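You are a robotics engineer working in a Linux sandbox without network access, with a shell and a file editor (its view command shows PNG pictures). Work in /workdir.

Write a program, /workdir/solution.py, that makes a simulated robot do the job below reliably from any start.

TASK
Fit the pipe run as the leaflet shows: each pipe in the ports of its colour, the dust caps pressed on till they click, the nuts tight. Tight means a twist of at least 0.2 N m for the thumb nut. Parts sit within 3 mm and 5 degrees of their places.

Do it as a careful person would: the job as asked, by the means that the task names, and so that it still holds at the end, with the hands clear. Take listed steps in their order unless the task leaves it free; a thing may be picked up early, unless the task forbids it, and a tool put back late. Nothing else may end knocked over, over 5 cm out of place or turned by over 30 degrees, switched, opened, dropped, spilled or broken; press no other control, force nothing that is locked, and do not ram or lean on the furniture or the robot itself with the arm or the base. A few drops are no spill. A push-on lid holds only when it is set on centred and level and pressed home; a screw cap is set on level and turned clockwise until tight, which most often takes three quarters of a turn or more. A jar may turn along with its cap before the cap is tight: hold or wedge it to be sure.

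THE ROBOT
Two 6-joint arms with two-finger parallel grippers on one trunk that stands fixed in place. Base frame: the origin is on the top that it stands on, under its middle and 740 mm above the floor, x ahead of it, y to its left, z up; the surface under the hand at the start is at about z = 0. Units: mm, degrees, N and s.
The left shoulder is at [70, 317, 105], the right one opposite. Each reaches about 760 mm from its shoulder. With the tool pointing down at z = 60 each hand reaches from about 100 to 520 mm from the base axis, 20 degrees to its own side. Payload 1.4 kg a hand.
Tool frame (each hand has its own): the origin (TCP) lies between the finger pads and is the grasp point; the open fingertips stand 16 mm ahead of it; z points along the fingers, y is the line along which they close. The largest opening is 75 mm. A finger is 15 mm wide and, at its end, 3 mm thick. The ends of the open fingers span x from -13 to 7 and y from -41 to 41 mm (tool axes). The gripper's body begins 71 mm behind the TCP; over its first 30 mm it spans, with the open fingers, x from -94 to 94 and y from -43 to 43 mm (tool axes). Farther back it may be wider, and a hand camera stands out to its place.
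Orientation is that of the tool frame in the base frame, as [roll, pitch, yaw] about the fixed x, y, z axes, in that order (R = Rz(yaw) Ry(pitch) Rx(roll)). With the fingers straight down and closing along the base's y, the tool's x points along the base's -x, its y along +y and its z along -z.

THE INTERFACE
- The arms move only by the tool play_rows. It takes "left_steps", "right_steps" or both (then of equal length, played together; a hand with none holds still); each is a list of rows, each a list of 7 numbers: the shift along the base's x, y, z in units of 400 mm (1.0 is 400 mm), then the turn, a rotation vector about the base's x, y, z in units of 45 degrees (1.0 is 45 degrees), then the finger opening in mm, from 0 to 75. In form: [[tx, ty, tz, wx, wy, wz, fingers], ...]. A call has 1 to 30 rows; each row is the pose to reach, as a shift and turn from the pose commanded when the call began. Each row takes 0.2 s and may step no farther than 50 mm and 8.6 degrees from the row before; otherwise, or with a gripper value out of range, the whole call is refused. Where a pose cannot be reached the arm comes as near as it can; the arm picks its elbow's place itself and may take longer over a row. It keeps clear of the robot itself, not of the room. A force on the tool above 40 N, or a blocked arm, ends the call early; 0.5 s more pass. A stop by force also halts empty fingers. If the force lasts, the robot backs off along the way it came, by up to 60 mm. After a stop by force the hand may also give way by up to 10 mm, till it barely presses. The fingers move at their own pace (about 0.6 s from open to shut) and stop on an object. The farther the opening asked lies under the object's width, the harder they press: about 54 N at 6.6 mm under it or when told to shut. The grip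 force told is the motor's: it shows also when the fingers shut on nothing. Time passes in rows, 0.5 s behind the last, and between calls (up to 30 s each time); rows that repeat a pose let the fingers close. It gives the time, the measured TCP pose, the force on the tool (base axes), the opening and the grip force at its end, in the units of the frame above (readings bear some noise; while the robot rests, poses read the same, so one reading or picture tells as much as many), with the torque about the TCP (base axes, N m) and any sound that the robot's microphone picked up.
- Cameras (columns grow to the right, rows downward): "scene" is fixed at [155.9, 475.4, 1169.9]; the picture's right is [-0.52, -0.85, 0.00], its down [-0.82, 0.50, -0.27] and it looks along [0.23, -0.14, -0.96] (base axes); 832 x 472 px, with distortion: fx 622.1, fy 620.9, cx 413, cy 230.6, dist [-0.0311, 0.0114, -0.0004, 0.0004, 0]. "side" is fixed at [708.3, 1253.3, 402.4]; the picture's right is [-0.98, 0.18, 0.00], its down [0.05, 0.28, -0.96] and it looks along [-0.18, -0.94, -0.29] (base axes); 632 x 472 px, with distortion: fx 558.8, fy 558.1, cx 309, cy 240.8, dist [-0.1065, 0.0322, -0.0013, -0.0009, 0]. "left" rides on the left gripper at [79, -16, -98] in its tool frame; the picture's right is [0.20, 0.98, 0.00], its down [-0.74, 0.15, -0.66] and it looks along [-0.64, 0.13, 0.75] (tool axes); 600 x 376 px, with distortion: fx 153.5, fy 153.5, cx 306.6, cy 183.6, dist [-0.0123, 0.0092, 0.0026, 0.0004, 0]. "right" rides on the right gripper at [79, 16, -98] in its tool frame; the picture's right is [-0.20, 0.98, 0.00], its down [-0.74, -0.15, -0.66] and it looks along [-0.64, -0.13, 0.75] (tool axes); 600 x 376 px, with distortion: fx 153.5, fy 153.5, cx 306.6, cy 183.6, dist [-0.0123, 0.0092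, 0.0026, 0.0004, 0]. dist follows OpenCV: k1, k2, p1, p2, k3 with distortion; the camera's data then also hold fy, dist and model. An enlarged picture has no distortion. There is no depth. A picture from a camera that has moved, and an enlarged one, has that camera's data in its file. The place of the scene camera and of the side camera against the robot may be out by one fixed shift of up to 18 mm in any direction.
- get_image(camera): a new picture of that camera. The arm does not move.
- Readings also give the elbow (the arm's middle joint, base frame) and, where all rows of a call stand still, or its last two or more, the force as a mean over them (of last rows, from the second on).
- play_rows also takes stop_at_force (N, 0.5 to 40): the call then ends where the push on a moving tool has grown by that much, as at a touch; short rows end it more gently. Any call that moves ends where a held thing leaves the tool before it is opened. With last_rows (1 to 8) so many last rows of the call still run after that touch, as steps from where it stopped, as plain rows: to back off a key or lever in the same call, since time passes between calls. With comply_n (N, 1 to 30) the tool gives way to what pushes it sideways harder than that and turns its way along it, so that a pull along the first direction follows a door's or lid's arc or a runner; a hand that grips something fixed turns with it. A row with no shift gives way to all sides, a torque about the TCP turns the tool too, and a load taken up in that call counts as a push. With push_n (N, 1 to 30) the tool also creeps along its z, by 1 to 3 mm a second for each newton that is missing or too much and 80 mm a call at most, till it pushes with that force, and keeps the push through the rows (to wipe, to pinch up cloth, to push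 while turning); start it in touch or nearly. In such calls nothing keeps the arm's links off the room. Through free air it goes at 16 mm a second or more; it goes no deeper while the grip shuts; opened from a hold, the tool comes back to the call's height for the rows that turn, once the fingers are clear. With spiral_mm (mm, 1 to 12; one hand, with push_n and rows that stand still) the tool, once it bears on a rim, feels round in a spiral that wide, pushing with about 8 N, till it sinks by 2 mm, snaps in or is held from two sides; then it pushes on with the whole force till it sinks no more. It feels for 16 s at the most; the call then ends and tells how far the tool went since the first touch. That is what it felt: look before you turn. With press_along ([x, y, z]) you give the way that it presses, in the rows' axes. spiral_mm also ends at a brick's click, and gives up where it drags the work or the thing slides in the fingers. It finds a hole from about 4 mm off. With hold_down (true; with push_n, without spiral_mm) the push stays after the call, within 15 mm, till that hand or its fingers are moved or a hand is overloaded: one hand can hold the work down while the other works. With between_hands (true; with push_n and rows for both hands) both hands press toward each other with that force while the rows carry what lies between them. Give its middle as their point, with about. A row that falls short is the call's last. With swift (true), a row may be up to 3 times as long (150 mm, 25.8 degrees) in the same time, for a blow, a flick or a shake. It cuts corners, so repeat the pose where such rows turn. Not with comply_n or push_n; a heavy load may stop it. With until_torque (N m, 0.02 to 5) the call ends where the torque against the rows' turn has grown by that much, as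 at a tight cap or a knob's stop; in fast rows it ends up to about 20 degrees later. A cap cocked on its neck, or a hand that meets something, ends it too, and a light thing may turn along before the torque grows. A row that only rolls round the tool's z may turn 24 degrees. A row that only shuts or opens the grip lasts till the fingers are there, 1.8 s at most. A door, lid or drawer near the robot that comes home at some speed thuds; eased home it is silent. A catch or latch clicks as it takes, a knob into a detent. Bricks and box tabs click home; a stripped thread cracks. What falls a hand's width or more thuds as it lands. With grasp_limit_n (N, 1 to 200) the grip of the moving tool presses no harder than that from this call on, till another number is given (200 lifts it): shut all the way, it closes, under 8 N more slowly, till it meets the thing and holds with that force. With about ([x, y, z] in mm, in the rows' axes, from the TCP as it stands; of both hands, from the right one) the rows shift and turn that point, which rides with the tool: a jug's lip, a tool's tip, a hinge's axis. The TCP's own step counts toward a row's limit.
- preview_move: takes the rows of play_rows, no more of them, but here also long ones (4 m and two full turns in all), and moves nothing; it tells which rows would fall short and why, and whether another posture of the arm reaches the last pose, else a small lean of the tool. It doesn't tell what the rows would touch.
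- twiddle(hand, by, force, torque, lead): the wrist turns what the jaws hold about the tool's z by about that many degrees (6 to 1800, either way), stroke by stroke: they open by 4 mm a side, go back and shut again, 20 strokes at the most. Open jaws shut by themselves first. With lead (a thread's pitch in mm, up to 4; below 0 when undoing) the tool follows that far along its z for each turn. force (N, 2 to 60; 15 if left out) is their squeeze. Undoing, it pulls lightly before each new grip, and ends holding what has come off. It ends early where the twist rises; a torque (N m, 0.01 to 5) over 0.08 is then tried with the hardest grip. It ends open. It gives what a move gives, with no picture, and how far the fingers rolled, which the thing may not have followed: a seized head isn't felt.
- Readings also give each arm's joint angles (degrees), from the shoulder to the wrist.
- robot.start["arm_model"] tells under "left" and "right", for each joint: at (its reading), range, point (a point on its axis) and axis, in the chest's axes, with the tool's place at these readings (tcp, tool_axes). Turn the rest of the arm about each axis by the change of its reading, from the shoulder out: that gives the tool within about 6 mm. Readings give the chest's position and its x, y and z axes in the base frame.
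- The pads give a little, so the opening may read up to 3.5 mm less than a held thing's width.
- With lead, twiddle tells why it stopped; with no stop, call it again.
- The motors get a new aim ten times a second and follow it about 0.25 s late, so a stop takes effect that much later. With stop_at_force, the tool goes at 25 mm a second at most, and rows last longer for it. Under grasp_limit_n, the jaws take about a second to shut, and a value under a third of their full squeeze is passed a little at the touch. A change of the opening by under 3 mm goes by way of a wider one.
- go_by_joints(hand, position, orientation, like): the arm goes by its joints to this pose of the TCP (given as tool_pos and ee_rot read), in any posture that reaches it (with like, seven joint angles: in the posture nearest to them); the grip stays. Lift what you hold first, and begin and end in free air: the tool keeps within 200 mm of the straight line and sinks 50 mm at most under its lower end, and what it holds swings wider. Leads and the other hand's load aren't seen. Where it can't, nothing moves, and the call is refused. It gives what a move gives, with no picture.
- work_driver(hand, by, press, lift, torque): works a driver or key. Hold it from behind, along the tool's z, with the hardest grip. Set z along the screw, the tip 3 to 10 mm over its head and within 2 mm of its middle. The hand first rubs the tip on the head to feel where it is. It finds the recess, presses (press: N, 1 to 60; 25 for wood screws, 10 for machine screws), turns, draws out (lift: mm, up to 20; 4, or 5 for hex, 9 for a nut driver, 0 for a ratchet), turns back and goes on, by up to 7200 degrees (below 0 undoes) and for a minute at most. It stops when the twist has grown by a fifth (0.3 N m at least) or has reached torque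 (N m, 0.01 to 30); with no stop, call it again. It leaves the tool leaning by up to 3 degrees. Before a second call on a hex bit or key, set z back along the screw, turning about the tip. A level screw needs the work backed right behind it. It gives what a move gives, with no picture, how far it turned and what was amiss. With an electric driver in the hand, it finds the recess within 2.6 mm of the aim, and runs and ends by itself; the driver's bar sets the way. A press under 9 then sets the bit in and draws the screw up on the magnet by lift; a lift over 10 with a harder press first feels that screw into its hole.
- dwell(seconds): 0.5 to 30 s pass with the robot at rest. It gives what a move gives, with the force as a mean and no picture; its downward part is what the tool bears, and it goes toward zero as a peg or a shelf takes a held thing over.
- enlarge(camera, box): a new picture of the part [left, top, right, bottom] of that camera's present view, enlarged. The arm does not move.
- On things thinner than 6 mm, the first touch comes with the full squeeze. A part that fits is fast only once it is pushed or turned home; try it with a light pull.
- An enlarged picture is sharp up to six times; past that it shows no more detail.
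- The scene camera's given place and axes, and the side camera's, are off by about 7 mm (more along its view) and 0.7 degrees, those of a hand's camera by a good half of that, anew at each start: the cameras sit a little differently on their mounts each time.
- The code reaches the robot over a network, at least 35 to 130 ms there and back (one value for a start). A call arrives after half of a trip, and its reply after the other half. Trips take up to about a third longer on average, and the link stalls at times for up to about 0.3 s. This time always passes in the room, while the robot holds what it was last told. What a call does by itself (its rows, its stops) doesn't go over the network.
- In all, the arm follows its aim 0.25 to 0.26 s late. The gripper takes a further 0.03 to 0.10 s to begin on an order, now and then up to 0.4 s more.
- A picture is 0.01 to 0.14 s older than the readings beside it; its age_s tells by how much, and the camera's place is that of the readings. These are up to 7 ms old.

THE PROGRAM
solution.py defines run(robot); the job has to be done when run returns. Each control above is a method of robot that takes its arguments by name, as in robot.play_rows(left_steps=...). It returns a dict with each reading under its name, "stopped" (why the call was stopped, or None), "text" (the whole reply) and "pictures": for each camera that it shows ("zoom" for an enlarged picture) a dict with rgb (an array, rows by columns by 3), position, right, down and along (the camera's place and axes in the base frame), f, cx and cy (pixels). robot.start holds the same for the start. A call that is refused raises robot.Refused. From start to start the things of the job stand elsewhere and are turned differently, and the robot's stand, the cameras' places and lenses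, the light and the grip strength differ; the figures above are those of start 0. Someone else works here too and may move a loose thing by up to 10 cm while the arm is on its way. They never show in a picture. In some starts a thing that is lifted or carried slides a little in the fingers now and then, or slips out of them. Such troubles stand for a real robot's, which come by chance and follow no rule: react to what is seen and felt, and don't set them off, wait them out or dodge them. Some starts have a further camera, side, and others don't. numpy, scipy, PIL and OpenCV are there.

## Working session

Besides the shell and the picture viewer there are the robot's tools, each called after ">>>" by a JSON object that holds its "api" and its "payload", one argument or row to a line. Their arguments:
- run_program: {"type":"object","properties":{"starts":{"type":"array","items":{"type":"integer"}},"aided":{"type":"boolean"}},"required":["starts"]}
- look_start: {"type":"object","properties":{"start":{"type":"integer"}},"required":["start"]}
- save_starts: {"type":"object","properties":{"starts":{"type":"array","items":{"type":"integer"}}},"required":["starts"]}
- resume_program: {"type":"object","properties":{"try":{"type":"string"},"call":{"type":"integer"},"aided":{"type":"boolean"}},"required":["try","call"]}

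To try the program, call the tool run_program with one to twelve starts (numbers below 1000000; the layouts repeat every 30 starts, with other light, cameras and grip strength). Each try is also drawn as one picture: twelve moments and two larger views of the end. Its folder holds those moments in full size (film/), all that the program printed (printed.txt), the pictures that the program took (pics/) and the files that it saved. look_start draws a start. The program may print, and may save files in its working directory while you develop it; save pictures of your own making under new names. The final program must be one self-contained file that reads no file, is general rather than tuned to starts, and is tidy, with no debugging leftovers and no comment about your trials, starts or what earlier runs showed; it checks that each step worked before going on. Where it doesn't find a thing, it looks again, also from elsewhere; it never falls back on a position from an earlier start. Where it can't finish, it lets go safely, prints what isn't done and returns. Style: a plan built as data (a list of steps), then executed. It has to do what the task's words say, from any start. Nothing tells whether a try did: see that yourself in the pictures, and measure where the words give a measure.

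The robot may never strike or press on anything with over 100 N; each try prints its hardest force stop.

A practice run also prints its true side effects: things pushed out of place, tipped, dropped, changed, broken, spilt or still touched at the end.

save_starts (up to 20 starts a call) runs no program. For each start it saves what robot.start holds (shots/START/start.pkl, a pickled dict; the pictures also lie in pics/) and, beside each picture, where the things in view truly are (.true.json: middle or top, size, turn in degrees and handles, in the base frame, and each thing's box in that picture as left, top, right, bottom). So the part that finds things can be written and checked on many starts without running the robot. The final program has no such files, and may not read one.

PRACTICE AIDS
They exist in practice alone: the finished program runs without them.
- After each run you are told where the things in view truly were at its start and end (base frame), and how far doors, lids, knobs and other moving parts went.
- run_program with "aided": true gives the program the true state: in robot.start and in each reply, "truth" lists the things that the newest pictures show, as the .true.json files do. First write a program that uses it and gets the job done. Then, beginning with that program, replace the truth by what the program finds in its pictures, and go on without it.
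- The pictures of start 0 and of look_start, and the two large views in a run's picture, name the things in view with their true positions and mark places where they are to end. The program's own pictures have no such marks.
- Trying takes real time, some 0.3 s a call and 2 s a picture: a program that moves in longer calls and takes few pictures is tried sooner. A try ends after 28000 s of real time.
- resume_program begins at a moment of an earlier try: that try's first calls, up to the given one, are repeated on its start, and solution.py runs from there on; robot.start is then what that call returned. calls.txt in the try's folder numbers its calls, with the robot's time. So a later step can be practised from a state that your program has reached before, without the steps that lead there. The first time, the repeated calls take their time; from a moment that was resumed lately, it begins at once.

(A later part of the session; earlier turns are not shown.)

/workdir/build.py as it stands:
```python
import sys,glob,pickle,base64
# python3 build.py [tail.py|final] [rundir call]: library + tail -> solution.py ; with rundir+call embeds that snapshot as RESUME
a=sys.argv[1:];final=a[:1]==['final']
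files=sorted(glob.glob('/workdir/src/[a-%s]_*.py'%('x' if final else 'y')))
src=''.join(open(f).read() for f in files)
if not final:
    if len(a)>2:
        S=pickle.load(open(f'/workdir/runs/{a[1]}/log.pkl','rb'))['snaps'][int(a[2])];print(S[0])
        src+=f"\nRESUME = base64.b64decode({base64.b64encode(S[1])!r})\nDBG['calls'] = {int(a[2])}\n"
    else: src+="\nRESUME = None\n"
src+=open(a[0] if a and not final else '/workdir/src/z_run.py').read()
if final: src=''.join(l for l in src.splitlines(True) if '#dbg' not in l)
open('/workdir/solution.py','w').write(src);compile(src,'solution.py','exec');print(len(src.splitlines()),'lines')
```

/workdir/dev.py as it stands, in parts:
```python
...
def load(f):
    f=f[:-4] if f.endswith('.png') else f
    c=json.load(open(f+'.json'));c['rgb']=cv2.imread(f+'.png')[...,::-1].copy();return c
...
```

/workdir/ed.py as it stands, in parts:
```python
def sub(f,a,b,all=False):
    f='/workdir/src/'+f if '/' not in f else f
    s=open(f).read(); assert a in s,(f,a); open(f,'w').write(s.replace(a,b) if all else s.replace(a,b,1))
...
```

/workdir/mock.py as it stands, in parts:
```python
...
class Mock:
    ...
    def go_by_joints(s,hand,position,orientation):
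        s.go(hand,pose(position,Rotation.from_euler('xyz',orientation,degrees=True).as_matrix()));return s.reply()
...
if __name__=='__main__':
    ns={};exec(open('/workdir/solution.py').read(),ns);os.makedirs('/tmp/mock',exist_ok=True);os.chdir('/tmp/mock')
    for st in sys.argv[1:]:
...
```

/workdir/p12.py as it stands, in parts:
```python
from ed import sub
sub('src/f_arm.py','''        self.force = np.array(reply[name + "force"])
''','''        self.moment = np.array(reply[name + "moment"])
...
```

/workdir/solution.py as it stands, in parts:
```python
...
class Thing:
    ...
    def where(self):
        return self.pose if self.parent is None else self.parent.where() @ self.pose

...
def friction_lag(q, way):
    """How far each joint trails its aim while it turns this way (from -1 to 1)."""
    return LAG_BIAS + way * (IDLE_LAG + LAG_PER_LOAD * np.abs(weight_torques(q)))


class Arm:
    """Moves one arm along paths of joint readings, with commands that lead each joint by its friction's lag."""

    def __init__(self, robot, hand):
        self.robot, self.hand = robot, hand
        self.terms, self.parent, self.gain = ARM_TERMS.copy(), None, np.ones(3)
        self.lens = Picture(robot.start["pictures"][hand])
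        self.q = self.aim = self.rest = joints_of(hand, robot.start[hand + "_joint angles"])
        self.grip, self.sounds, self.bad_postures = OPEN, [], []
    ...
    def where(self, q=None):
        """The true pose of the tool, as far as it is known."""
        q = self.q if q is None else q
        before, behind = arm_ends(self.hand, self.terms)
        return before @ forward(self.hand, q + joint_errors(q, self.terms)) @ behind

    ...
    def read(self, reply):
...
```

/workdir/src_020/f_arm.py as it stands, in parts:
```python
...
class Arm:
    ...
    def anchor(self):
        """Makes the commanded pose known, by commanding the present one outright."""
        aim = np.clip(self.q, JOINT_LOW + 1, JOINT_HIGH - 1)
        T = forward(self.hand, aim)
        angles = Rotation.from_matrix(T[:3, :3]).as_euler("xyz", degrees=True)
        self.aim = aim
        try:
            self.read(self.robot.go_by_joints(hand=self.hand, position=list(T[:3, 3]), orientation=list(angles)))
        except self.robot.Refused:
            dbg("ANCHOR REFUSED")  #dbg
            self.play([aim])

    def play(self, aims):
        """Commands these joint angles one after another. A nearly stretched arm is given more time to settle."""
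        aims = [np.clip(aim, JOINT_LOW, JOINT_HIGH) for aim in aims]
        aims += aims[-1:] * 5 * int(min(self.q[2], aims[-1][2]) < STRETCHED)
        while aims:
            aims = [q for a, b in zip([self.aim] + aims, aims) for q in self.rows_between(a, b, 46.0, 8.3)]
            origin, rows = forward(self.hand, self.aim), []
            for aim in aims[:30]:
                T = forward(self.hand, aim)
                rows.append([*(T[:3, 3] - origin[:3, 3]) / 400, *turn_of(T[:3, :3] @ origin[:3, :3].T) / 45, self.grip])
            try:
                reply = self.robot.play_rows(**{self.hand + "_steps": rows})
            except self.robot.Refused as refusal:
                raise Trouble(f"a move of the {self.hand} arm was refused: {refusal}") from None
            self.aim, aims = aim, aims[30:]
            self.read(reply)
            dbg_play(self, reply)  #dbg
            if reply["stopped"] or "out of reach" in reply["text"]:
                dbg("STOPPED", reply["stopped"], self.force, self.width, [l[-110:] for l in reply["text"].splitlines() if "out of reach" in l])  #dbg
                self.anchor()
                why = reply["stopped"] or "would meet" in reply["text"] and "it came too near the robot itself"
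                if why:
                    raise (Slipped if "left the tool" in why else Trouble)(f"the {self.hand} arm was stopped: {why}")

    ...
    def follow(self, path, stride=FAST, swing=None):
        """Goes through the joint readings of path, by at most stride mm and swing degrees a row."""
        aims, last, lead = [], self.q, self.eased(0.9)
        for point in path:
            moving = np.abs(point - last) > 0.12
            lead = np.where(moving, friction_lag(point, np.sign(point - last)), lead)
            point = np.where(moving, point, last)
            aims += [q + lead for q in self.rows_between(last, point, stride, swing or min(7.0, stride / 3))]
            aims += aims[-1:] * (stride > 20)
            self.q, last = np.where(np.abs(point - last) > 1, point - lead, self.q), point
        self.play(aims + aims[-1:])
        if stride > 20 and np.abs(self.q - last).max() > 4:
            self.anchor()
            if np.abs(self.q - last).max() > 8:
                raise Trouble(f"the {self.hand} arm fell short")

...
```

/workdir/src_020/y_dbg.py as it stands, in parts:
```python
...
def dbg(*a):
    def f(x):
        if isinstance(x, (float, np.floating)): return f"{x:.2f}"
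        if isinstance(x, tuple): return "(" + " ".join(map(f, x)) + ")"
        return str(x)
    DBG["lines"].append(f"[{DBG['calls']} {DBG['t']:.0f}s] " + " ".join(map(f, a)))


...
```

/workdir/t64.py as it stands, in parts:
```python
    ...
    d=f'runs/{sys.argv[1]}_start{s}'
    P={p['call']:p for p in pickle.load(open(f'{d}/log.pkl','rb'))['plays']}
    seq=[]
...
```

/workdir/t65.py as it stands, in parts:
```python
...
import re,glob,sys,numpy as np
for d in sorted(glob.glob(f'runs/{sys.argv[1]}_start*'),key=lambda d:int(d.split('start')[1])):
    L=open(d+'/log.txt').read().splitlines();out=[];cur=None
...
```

```bash
cd /workdir && cat > t66.py <<'E'
# running mid-range of the joint lags (drift of the commanded pose?)
import pickle,sys,numpy as np
np.set_printoptions(precision=1,suppress=True,linewidth=200)
for r in sys.argv[1:]:
    P=pickle.load(open(f'runs/{r}/log.pkl','rb'))['plays']
    for h in ('left','right'):
        Q=[p for p in P if p['h']==h];print(r,h)
        for i in range(0,len(Q)-20,45):
            W=Q[i:i+45];lag=np.array([p['aim']-p['q'] for p in W]);lo,hi=np.percentile(lag,[12,88],axis=0)
            print('  ',W[0]['call'],'mid',(lo+hi)/2,'half',(hi-lo)/2)
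E
python3 t66.py 020_start77 | head -40
```

```text
020_start77 left
   2 mid [-0.   0.2 -0.1  0.   0.  -0. ] half [0.4 1.  1.  0.8 0.7 0.7]
   161 mid [ 0.1  0.1 -0.2 -0.   0.1 -0. ] half [0.3 1.1 0.9 0.7 0.5 0.6]
   365 mid [ 0.1  0.1 -0.2  0.  -0.2 -0. ] half [0.4 1.1 1.1 0.8 0.7 0.6]
   426 mid [-0.   0.9 -0.6  0.  -0.1  0.4] half [0.5 1.5 1.5 0.9 0.7 1. ]
   672 mid [-0.5  1.1 -0.7 -0.1  0.   1.4] half [0.3 0.7 0.1 0.7 0.7 0.7]
   731 mid [-0.6  1.1 -1.2 -0.2  0.   1.5] half [0.3 0.7 0.5 0.7 0.6 0.8]
   791 mid [-0.7  0.7 -0.8  0.   0.   1.2] half [0.4 1.2 1.1 0.7 0.6 0.8]
   856 mid [-0.6  1.1 -1.4 -0.   0.2  1.2] half [0.3 0.7 0.7 0.7 0.6 0.7]
   926 mid [-0.4  1.2 -1.2  0.3  0.   0.8] half [0.4 1.2 0.9 0.8 0.5 0.6]
   1073 mid [-0.4  0.6 -1.   0.4 -0.   1. ] half [0.7 1.3 1.2 0.8 1.1 0.7]
   1124 mid [-0.3 -0.5  0.   0.9  0.6  0.9] half [0.8 0.3 0.4 0.7 0.8 1.1]
   1169 mid [-0.6  0.2  0.2 -0.2  0.3  1.1] half [0.4 0.7 0.6 0.8 0.9 1.2]
   1372 mid [-0.7  0.7 -0.3  0.4  0.3 -0.8] half [0.3 1.  0.9 0.3 0.8 2.4]
020_start77 right
   8 mid [-0.2  0.4 -0.1 -0.1 -0.1  0.1] half [0.3 0.9 1.  0.7 0.6 0.6]
   200 mid [ 0.   0.1  0.   0.  -0.3  0. ] half [0.3 1.3 1.1 0.7 1.1 0.6]
   261 mid [ 0.1 -0.1 -0.2 -0.  -0.2 -0.2] half [0.4 1.2 1.1 0.9 0.9 0.6]
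   320 mid [-0.  -0.1 -0.3 -0.  -0.   0.1] half [0.6 1.2 1.1 0.8 0.8 0.7]
   502 mid [ 0.  -0.1 -0.3 -0.1 -0.2 -0.1] half [0.5 1.4 1.  0.9 1.  0.8]
   569 mid [ 0.1 -0.1 -0.1 -0.2 -0.1 -0.1] half [0.4 1.2 1.  1.  0.7 0.6]
   660 mid [-0.  -0.2 -0.2  0.  -0.1 -0. ] half [0.5 1.4 0.9 0.9 0.9 0.5]
   1028 mid [-0.  -0.1  0.1 -0.1 -0.  -0. ] half [0.3 1.4 0.6 0.7 0.6 0.6]
   1211 mid [-0.   0.7 -0.9  0.8 -0.1 -0.2] half [0.5 0.7 0.6 0.5 0.9 1.4]
   1258 mid [-0.   0.4 -0.4  0.3 -0.1 -0.3] half [0.5 0.9 0.9 0.9 1.  1.5]
   1308 mid [-0.   0.3 -0.4 -0.1 -0.1 -0.1] half [0.4 1.3 1.  0.9 0.7 0.7]
   1440 mid [-0.  -1.1  0.5  0.4  0.1 -0.1] half [0.5 0.3 0.3 0.6 0.5 1.3]
   1487 mid [-0.2 -0.4 -0.3  0.6 -0.1 -1.4] half [0.6 0.7 0.8 0.7 0.6 1.9]
```

```bash
cd /workdir && python3 - <<'E'
import pickle,numpy as np
np.set_printoptions(precision=1,suppress=True,linewidth=220)
P=pickle.load(open('runs/020_start77/log.pkl','rb'))['plays']
for p in P:
    if p['h']=='left' and 445<=p['call']<=640:
        t=[l[:100] for l in p['text'].splitlines() if not l.startswith(('left_','right_','t:','chest'))]
        print(p['call'],p['aim'],p['aim']-p['q'],t if len(t)>1 else t[0][:40])
E
```

```text
445 [-47.2   6.8 113.7  54.7  -2.5 -43.6] [ 0.   1.7  1.2  0.7 -1.3  0.3] left joints allow a turn about the tool'
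446 [-47.2   7.7 114.9  54.2  -3.2 -43.4] [ 0.   2.5  2.3  0.3 -1.9  0.5] left joints allow a turn about the tool'
447 [-47.2   5.  112.5  53.9  -1.3 -43.9] [ 0.  -0.1 -0.1  0.   0.   0. ] left joints allow a turn about the tool'
448 [-47.2   5.  112.5  53.9  -1.3 -43.9] [ 0.  -0.1 -0.1  0.  -0.   0. ] left joints allow a turn about the tool'
449 [-47.2   1.9 107.5  60.8  -1.3 -43.9] [-0.  -1.  -1.1  0.6 -0.   0.1] left joints allow a turn about the tool'
453 [-46.5   1.4  97.8  71.1  -1.3 -44.7] [ 0.3 -0.9 -1.   0.7 -0.  -0.5] left joints allow a turn about the tool'
454 [ 90.5  -8.9 105.8  80.7   0.6   0.6] [ 0.3 -0.6  0.9  0.4 -0.   0.9] left joints allow a turn about the tool'
589 [ 90.5  -8.9 105.8  80.7   0.6   0.6] [ 0.1 -0.5  0.6  0.4 -0.   0.9] left joints allow a turn about the tool'
592 [-75.5   1.4 109.2  55.8  -8.1 -21.6] [-0.7  2.  -0.5 -0.8 -0.4 -0.2] left joints allow a turn about the tool'
593 [-75.5   2.1 114.1  50.1  -8.1 -21.6] [-0.4  2.3 -0.7 -0.5 -0.4  0.1] left joints allow a turn about the tool'
595 [-75.5   5.6 117.1  43.7  -7.  -20.9] [-0.2  2.1 -0.7 -0.6  0.5  0.7] left joints allow a turn about the tool'
597 [-75.5   5.6 115.2  45.2  -7.  -21. ] [-0.2  2.1 -2.4  1.   0.5  0.6] left joints allow a turn about the tool'
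598 [-75.5   5.9 117.   42.5  -7.1 -22.3] [-0.2  2.3 -0.8 -0.2  0.4  0.1] left joints allow a turn about the tool'
599 [-76.1   8.1 118.8  39.6  -7.1 -20.5] [-0.7  2.3 -0.7 -0.5  0.4  1.3] left joints allow a turn about the tool'
601 [-76.1   8.1 118.8  39.6  -7.1 -20.5] [-0.6  2.3 -0.7 -0.3  0.4  1.3] left joints allow a turn about the tool'
602 [-74.4   1.3 115.8  46.8  -8.3 -23. ] [ 0.7  0.6 -2.4  1.2 -0.7 -0. ] left joints allow a turn about the tool'
603 [-74.7  -1.  115.   49.2  -8.2 -23. ] [ 0.3  0.7 -2.5  1.2 -0.5  0.1] left joints allow a turn about the tool'
604 [-68.7  43.4  53.3  75.9   9.  -72.9] [ 0.5  3.5 -4.9  2.4  1.2  0.3] left joints allow a turn about the tool'
606 [-78.5  23.9  81.2  56.1   8.8 -69.1] [-0.6 -0.  -1.2 -0.1  1.1  1.5] left joints allow a turn about the tool'
608 [-70.2   4.1 102.1  58.6   1.6 -50. ] [ 0.8  0.2 -0.7  1.3 -0.4  1.2] left joints allow a turn about the tool'
610 [-62.7  -3.3 111.9  73.3   0.6  45.3] [ 0.8  0.1  0.   0.5 -0.9  1.3] left joints allow a turn about the tool'
612 [-67.1  31.3  69.3  77.7  13.5 106.3] [-0.3  2.3 -3.   1.   0.1  1.3] left joints allow a turn about the tool'
614 [-66.   19.4  81.6  56.4  -2.8 -41.9] [ 0.5  0.4 -1.5  0.1 -0.2 -0. ] left joints allow a turn about the tool'
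616 [-76.6  -7.8 113.5  63.3  28.9  26.8] [-0.1  0.4 -0.2  0.8  0.7  1.3] left joints allow a turn about the tool'
619 [-76.6  31.4  49.5  77.1  -4.9  61.9] [ 0.7  3.2 -4.4  0.4 -1.2  1.2] left joints allow a turn about the tool'
622 [-52.3  38.6  70.   66.6 -25.2  93.6] [ 0.3  1.7  0.5 -1.3 -1.4  1.7] left joints allow a turn about the tool'
625 [ 78.6  -7.  101.3  80.1  -1.4   7. ] [ 0.2 -0.7  0.9 -0.5  0.2 -0.7] left joints allow a turn about the tool'
626 [ 90.5  -8.9 105.8  79.3   0.6  -0.6] [ 0.5 -1.   1.2 -0.3  0.4  0.2] left joints allow a turn about the tool'
```

```bash
cd /workdir && python3 - <<'E'
import pickle,numpy as np
np.set_printoptions(precision=1,suppress=True,linewidth=220)
P=pickle.load(open('runs/020_start77/log.pkl','rb'))['plays']
for p in P:
    if p['call'] in (589,590,591,592): print(p['call'],p['h'],p['aim'],p['aim']-p['q']);print(p['text'][:1500]) if p['call']==592 else 0
for p in P:
    if p['h']=='left' and 626<=p['call']<=690:
        print(p['call'],p['aim'],p['aim']-p['q'])
E
sed -n 588,594p runs/020_start77/calls.txt | cut -c1-300
```

```text
589 left [ 90.5  -8.9 105.8  80.7   0.6   0.6] [ 0.1 -0.5  0.6  0.4 -0.   0.9]
590 right [-90.5  -8.9 105.8  79.3  -0.6  -0.6] [-0.8 -0.7  0.4 -0.5 -0.7 -0.8]
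591 right [-90.5  -8.9 105.8  79.3  -0.6  -0.6] [-0.6 -0.6  0.2 -0.3 -0.6 -0.5]
592 left [-75.5   1.4 109.2  55.8  -8.1 -21.6] [-0.7  2.  -0.5 -0.8 -0.4 -0.2]
t: 946.8
left_tool_pos: [128.1, 19.7, 103.1]
left_ee_rot: [-178.2, 16.3, 82.8]
left_force: [-0.5, -0.5, 2.4]
left_moment: [0.15, -0.08, 0.06]
left_grip_width: 35.7
left_grasp_force: 0.1
left_joint angles: [75.0, -0.7, 0.0, 109.6, 56.6, 82.2, -21.4]
left_elbow: [65.1, 283.6, 371.5]
right_tool_pos: [59.6, -501.4, 151.9]
right_ee_rot: [-179.9, 3.1, 89.7]
right_force: [1.5, -3.7, 2.9]
right_moment: [0.08, -0.03, 0.07]
right_grip_width: 35.7
right_grasp_force: 0.0
right_joint angles: [-90.1, -8.3, 0.0, 105.7, 79.5, 90.1, 0.2]
right_elbow: [57.3, -283.4, 367.6]
left joints allow a turn about the tool's z of: [100.0, -150.0]
chest position: [0.0, -0.0, 104.9]
chest axes: [[1.0, 0.0, 0.0], [0.0, 1.0, 0.0], [0.0, 0.0, 1.0]]
626 [ 90.5  -8.9 105.8  79.3   0.6  -0.6] [ 0.5 -1.   1.2 -0.3  0.4  0.2]
664 [ 90.5  -8.9 105.8  79.3   0.6  -0.6] [ 0.1 -0.7  0.6 -0.1  0.4  0.7]
668 [ 30.3  -3.8 109.6  70.2  -4.6 -32. ] [-0.9  0.9  0.9 -0.7 -0.4  0.6]
670 [ 29.6  -2.7 115.5  62.7  -3.2 -30.1] [-1.5  1.2  0.7 -0.7  0.9  2.5]
672 [ 30.8  -2.4 115.2  62.9  -5.6 -28.5] [-0.3  0.9  0.3 -0.3 -0.6  2.3]
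673 [ 29.3  -2.  119.2  57.7  -2.7 -29.6] [-1.   1.   0.8 -0.6  0.7  1.2]
674 [ 30.   -1.5 118.8  58.8  -4.7 -28.7] [-0.6  0.8  0.4  0.6 -0.4  2.1]
675 [ 30.   -1.5 118.8  58.8  -4.7 -28.7] [-0.6  0.8  0.4  0.6 -0.4  2.1]
676 [ 30.2  -4.2 111.8  65.5  -4.7 -30.3] [-0.4 -1.1 -1.3  0.5 -0.3  1. ]
678 [ 30.2  -4.4 106.7  71.4  -4.7 -30.7] [-0.4 -0.8 -1.5  0.8 -0.3  0.9]
679 [-30.6   8.5  97.3  72.6  -9.2 -60.8] [-0.9  1.6 -0.8 -0.4 -0.3  0.6]
682 [-31.1   8.1 100.4  69.2  -7.4 -59.2] [-1.   1.1  0.1 -1.   0.9  2. ]
685 [-31.4   7.6  98.9  68.8  -7.1 -58.9] [-1.2  0.7 -1.5 -0.9  0.6  2.1]
688 [-30.5   8.2  99.7  68.1  -8.8 -57.9] [-0.3  1.3 -0.7 -0.9 -0.7  1.9]
689 [-30.5   8.8  99.7  68.5  -8.9 -60.5] [-0.3  1.8 -0.7 -0.4 -0.4  0.8]
690 [-30.5   9.3  99.7  68.5  -7.8 -59.3] [-0.3  1.8 -0.7 -0.4  0.7  2. ]
588 929.5 s play_rows
589 931.3 s play_rows
590 938.5 s play_rows
591 939.5 s play_rows
592 946.8 s play_rows
593 948.2 s play_rows
594 948.3 s enlarge
```

```bash
cd /workdir && grep -n "go_by_joints" runs/020_start77/calls.txt | cut -c1-50 | tr '\n' ';'; echo; cat > t67.py <<'E'
# offset of the commanded pose, from the lag beyond what friction holds in free moves
exec(open('src/a_geom.py').read())
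import pickle,sys,glob,re
src=open('solution.py').read();exec(src[:src.index('class Arm:')])
np.set_printoptions(precision=1,suppress=True,linewidth=200)
for d in sorted(glob.glob(f'runs/{sys.argv[1]}_start*'),key=lambda d:int(d.split('start')[1])):
    P=pickle.load(open(f'{d}/log.pkl','rb'))['plays'];out=[]
    for h in ('left','right'):
        Q=[p for p in P if p['h']==h];R=[]
        for a,b in zip(Q,Q[1:]):
            mv=b['aim']-a['aim'];big=np.abs(mv)>1.5
            if b['squeeze']>8 and np.abs(mv).max()<12 or big.sum()<2 or np.abs(mv).max()>30 or b['squeeze']>8 and abs(b['width']-26)<2: continue
            res=np.where(big,b['aim']-b['q']-friction_lag(b['q'],np.sign(mv)),np.nan)
            R.append((b['call'],res))
        for i in range(0,len(R)-6,12):
            W=np.array([r for _,r in R[i:i+12]])
            with np.errstate(all='ignore'):
                import warnings;warnings.simplefilter('ignore');m=np.nan_to_num(np.nanmedian(W,0))*(np.isfinite(W).sum(0)>3)
            if (np.abs(m)>(0.35,0.7,0.7,0.7,0.7,0.6)).any(): out.append('%s%d%s'%(h[0],R[i][0],m))
    print(d[5:],*out[:5])
E
python3 t67.py 020 | cut -c1-260; python3 t67.py 019 | cut -c1-260
```

```text
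1:1 0.8 s go_by_joints;7:7 7.9 s go_by_joints;466:466 650.2 s go_by_joints;
020_start61
020_start62
020_start65 r947[-0.   0.3 -1.9  1.4  0.  -0.5]
020_start67
020_start68
020_start69
020_start70
020_start71
020_start72 r1125[ 0.2  0.7 -0.5  0.3 -0.1  0.1]
020_start77 l593[ 0.1  1.3 -1.5  0.4  0.   0.8] l673[-0.   0.7 -0.8  0.3  0.1  1.5] l1063[-0.   0.  -0.8  0.3 -0.   0. ]
020_start79
020_start90
019_start10
019_start31
019_start33
019_start34
019_start36
019_start43
019_start44
019_start45
019_start46 l16[ 0.4 -0.1  0.  -0.1 -0.  -0.1]
019_start47 l703[ 0.   0.2 -0.8  0.8  0.  -0. ]
019_start48
019_start60 l283[-0.5  0.7  0.1  0.5 -0.   0.5] l358[-0.4  1.2 -1.7  1.7 -0.9  0.8] l431[-0.   0.8 -1.9  1.9  0.2  0.2] l524[ 0.  -0.2 -1.3  0.8 -0.  -0.1] l680[-0.3  0.3 -1.9  2.1  0.   0.1]
```

```bash
cd /workdir && grep -c "ANCHOR REFUSED" runs/01[789]*/log.txt runs/020*/log.txt | grep -v ":0"; cat runs/01[789]*/calls.txt runs/020*/calls.txt | grep -c go_by_joints; cat > p14.py <<'E'
from ed import sub
sub('src/f_arm.py','''        self.aim = aim
        try:
            self.read(self.robot.go_by_joints(hand=self.hand, position=list(T[:3, 3]), orientation=list(angles)))
        except self.robot.Refused:
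            dbg("ANCHOR REFUSED")  #dbg
            self.play([aim])
''','''        try:
            reply = self.robot.go_by_joints(hand=self.hand, position=list(T[:3, 3]), orientation=list(angles))
        except self.robot.Refused:
            dbg("ANCHOR REFUSED", traceback.format_exc()[-200:])  #dbg
            return
        before = self.q  #dbg
        self.aim = aim
        self.read(reply)
        dbg("anchor", reply["stopped"], self.q - before) if reply["stopped"] or np.abs(self.q - before).max() > 0.6 else 0  #dbg
''')
sub('src/f_arm.py','''  #dbg
                self.anchor()
                why =''','''  #dbg
                self.aim = self.q
                self.anchor()
                why =''')
sub('src/f_arm.py','''        if stride > 20 and np.abs(self.q - last).max() > 4:
            self.anchor()
''','''        if stride > 20:
            self.anchor()
''')
sub('src/f_arm.py','"""Makes the commanded pose known, by commanding the present one outright."""','"""Makes sure of the commanded pose, from which all rows count, by commanding the present one outright."""')
E
python3 p14.py; python3 build.py; sed -n 1,60p e9.py
```

```text
runs/019_start60/log.txt:1
158
2775 lines


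# ---------------------------------------------------------------- the job

PLAN = [
    ("press the dust caps on", cap_seats(), Handling.click_on),
    ("lay the black blocks", block_seats("black"), Handling.push_on),
    ("plug in the short pipes", pipe_seats("yellow", "blue", "red"), Handling.push_on),
    ("lay the brown blocks", block_seats("brown"), Handling.push_on),
    ("plug in the long pipes", pipe_seats("purple", "green"), Handling.push_on),
    ("lay the cream blocks", block_seats("cream"), Handling.push_on),
    ("tighten the thumb nuts", nut_seats(), Handling.screw_on),
]



def drop_it(h, seat, rng):
    arm, job = h.arm, h.lookout
    h.rise = seat.rise
    h.lift(); h.check_hold()
    goal = arm.joints(h.tool_at(h.rise + HOVER))
    space = Space(job.scene, arm, arm.width, load=place_balls(h.thing.pose, h.kind.balls))
    out, into = space.gate(arm.q), space.gate(goal)
    way = [arm.q, out] + space.route(out, into)
    rows = [q for a, b in zip(way, way[1:]) for q in arm.rows_between(a, b, 20, 6)]
    k = int(np.clip(rng.uniform(0.15, 1.05) * len(rows), 1, len(rows) - 1))
    arm.follow(rows[:k])
    arm.grip = h.width + 14
    arm.follow(rows[k:k + 3])
    dbg("DROPPED", h.kind.name, h.thing.where()[:3, 3].round(), k, len(rows))


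def run(robot):
    robot = Counted(robot)
    rng = np.random.default_rng(int(abs(robot.start["left_tool_pos"][0] * 10) + abs(robot.start["right_tool_pos"][1] * 100)))
    todo = [(name, seat, skill) for name, seats, skill in PLAN for seat in seats]
    job = Fitter(robot, [seat.kind for _, seat, _ in todo])
    groups = [["cap"], ["nut"], ["black", "brown", "cream"], ["red", "yellow", "blue", "green", "purple"]]
    names = [rng.choice(groups[i]) for i in rng.permutation(4)]
    try:
        job.get_bearings(); job.survey(); dbg("MISSING", [p.kind.name for p in job.missing()])
        for p in job.missing():
            job.seek(p)
            if p.examined: names.insert(0, [n for n in KINDS if KINDS[n] is p.kind][0])
    except Exception:
        print(traceback.format_exc()[-400:]); dbg_save(); return
    res = []
    for n in names:
        seats = [s for _, s, _ in todo if s.kind is KINDS[n]]; seat = seats[rng.integers(len(seats))]
        thing, stage = None, "take"
        dbg_snap(job, n)
        try:
            fallen = [p for p in job.loose(seat.kind) if p.examined and tilt_of(p.where()) > 30]
            if fallen: thing = fallen[0]
            else:
                for _ in range(3):
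                    carry, final = best_carry(job.scene, job.fixture, job.loose(seat.kind), seat)
                    if final: break
                    job.advance(seat, None)
                thing = carry.thing
```

```bash
cd /workdir && sed -n 60,100p e9.py; ls runs | grep 016 | tr '\n' ' '; echo; tail -n 3 runs/016*/printed.txt | cut -c1-200 | head -50
```

```text
                thing = carry.thing
                job.handling = Handling(job, carry); job.handling.take(); drop_it(job.handling, seat, rng)
            for mishaps in (1, 3, 5):
                try:
                    stage = "seek"; job.recover(mishaps); robot.get_image(camera="scene"); dbg_snap(job, n + " sought")
                    if thing not in job.scene.things: stage = "NOT FOUND"; break
                    job.loose = lambda kind: [thing]
                    for k in range(5):
                        stage = f"carry{k}"
                        if thing not in job.scene.things: stage = "LOST AGAIN"; break
                        if best_carry(job.scene, job.fixture, [thing], seat)[1]: stage = f"ready{k}"; break
                        job.advance(seat, None)
                    break
                except Trouble as t:
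                    dbg("TROUBLE", stage, t); res.append(f"({stage}: {str(t)[:40]})"); stage = "FAILED"
                    if not job.handling: break
                    job.handling.arm.bad_postures.append(job.handling.arm.q)
                finally:
                    vars(job).pop("loose", 0)
        except Trouble as t:
            dbg("TROUBLE", stage, t); stage += " " + str(t)[:50]
        except Exception:
            print(traceback.format_exc()[-500:]); dbg(traceback.format_exc())
        try:
            if job.handling: job.free_hand()
        except Exception: job.handling = None
        res.append(f"{n}:{stage}@{DBG['t']:.0f}" + ("" if thing is None else f"{thing.where()[:2, 3].round()}t{tilt_of(thing.where()):.0f}")); dbg("RESULT", res[-1])
        if DBG["t"] > 1500: break
    job.stand_back(); print(" ".join(res)); dbg_save()
016_start0 016_start10 016_start12 016_start13 016_start15 016_start16 016_start18 016_start3 016_start4 016_start5 016_start6 016_start7 
==> runs/016_start0/printed.txt <==
yellow:ready0@137[346. 414.]t0 nut:NOT FOUND@352[486. 211.]t1 brown:ready0@403[435. 252.]t1 cap:take no free way for the left arm@474

==> runs/016_start10/printed.txt <==
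(carry0: no way found to bring the brown block to) brown:FAILED@126[ 315. -205.]t179 green:ready0@245[ 258. -149.]t3 cap:ready0@451[302. -80.]t1 (seek: the right arm fell short) nut:FAILED@710[ 371. -

==> runs/016_start12/printed.txt <==
cream:NOT FOUND@403[208.  39.]t1 nut:NOT FOUND@690[235. -47.]t1 yellow:ready1@815[ 84. 674.]t0 cap:NOT FOUND@1058[315. -27.]t0

==> runs/016_start13/printed.txt <==
cap:ready0@266[291. 250.]t1 nut:NOT FOUND@575[274.  51.]t0 blue:ready1@684[156. 620.]t0 brown:ready0@740[331.  51.]t0

==> runs/016_start15/printed.txt <==
cap:NOT FOUND@318[242.  78.]t0 blue:ready1@421[407. 526.]t30 black:ready0@472[281. 277.]t0 nut:NOT FOUND@753[367. 322.]t0

==> runs/016_start16/printed.txt <==
nut:NOT FOUND@351[ 399. -340.]t0 black:ready0@404[169. -69.]t0 green:ready0@447[347. 426.]t0 cap:ready0@532[364. -91.]t5

==> runs/016_start18/printed.txt <==
brown:NOT FOUND@327[ 279. -409.]t1 cap:NOT FOUND@578[ 425. -208.]t0 purple:ready2@795[ 142. -620.]t5 nut:take the thumb nut is not where it was@809[ 206. -449.]t0

==> runs/016_start3/printed.txt <==
blue:ready1@181[  39. -659.]t0 nut:NOT FOUND@510[ 341. -238.]t0 cap:ready0@734[ 274. -608.]t0 black:ready0@779[ 254. -470.]t0

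==> runs/016_start4/printed.txt <==
cream:ready1@187[113. -80.]t0 red:carry4@605[393. 535.]t10 nut:ready0@688[ 400. -301.]t0 cap:ready0@744[ 264. -334.]t0

==> runs/016_start5/printed.txt <==
cap:LOST AGAIN@339[  51. -561.]t105 yellow:ready1@483[332. 131.]t9 nut:NOT FOUND@743[ 274. -166.]t0 black:ready0@792[ 380. -143.]t1

==> runs/016_start6/printed.txt <==
(carry0: no way found to bring the cream block to) cream:FAILED@142[275.  64.]t92 cap:ready1@296[103. -97.]t0 red:ready0@356[336. 417.]t0 nut:NOT FOUND@683[234.  50.]t0

==> runs/016_start7/printed.txt <==
cream:ready0@116[309.   3.]t0 cap:ready0@185[263. 422.]t1 red:ready1@292[ 80. 577.]t0 nut:ready0@352[237. 187.]t4
```

```bash
cd /workdir; python3 build.py e9.py
```

```text
2827 lines
```

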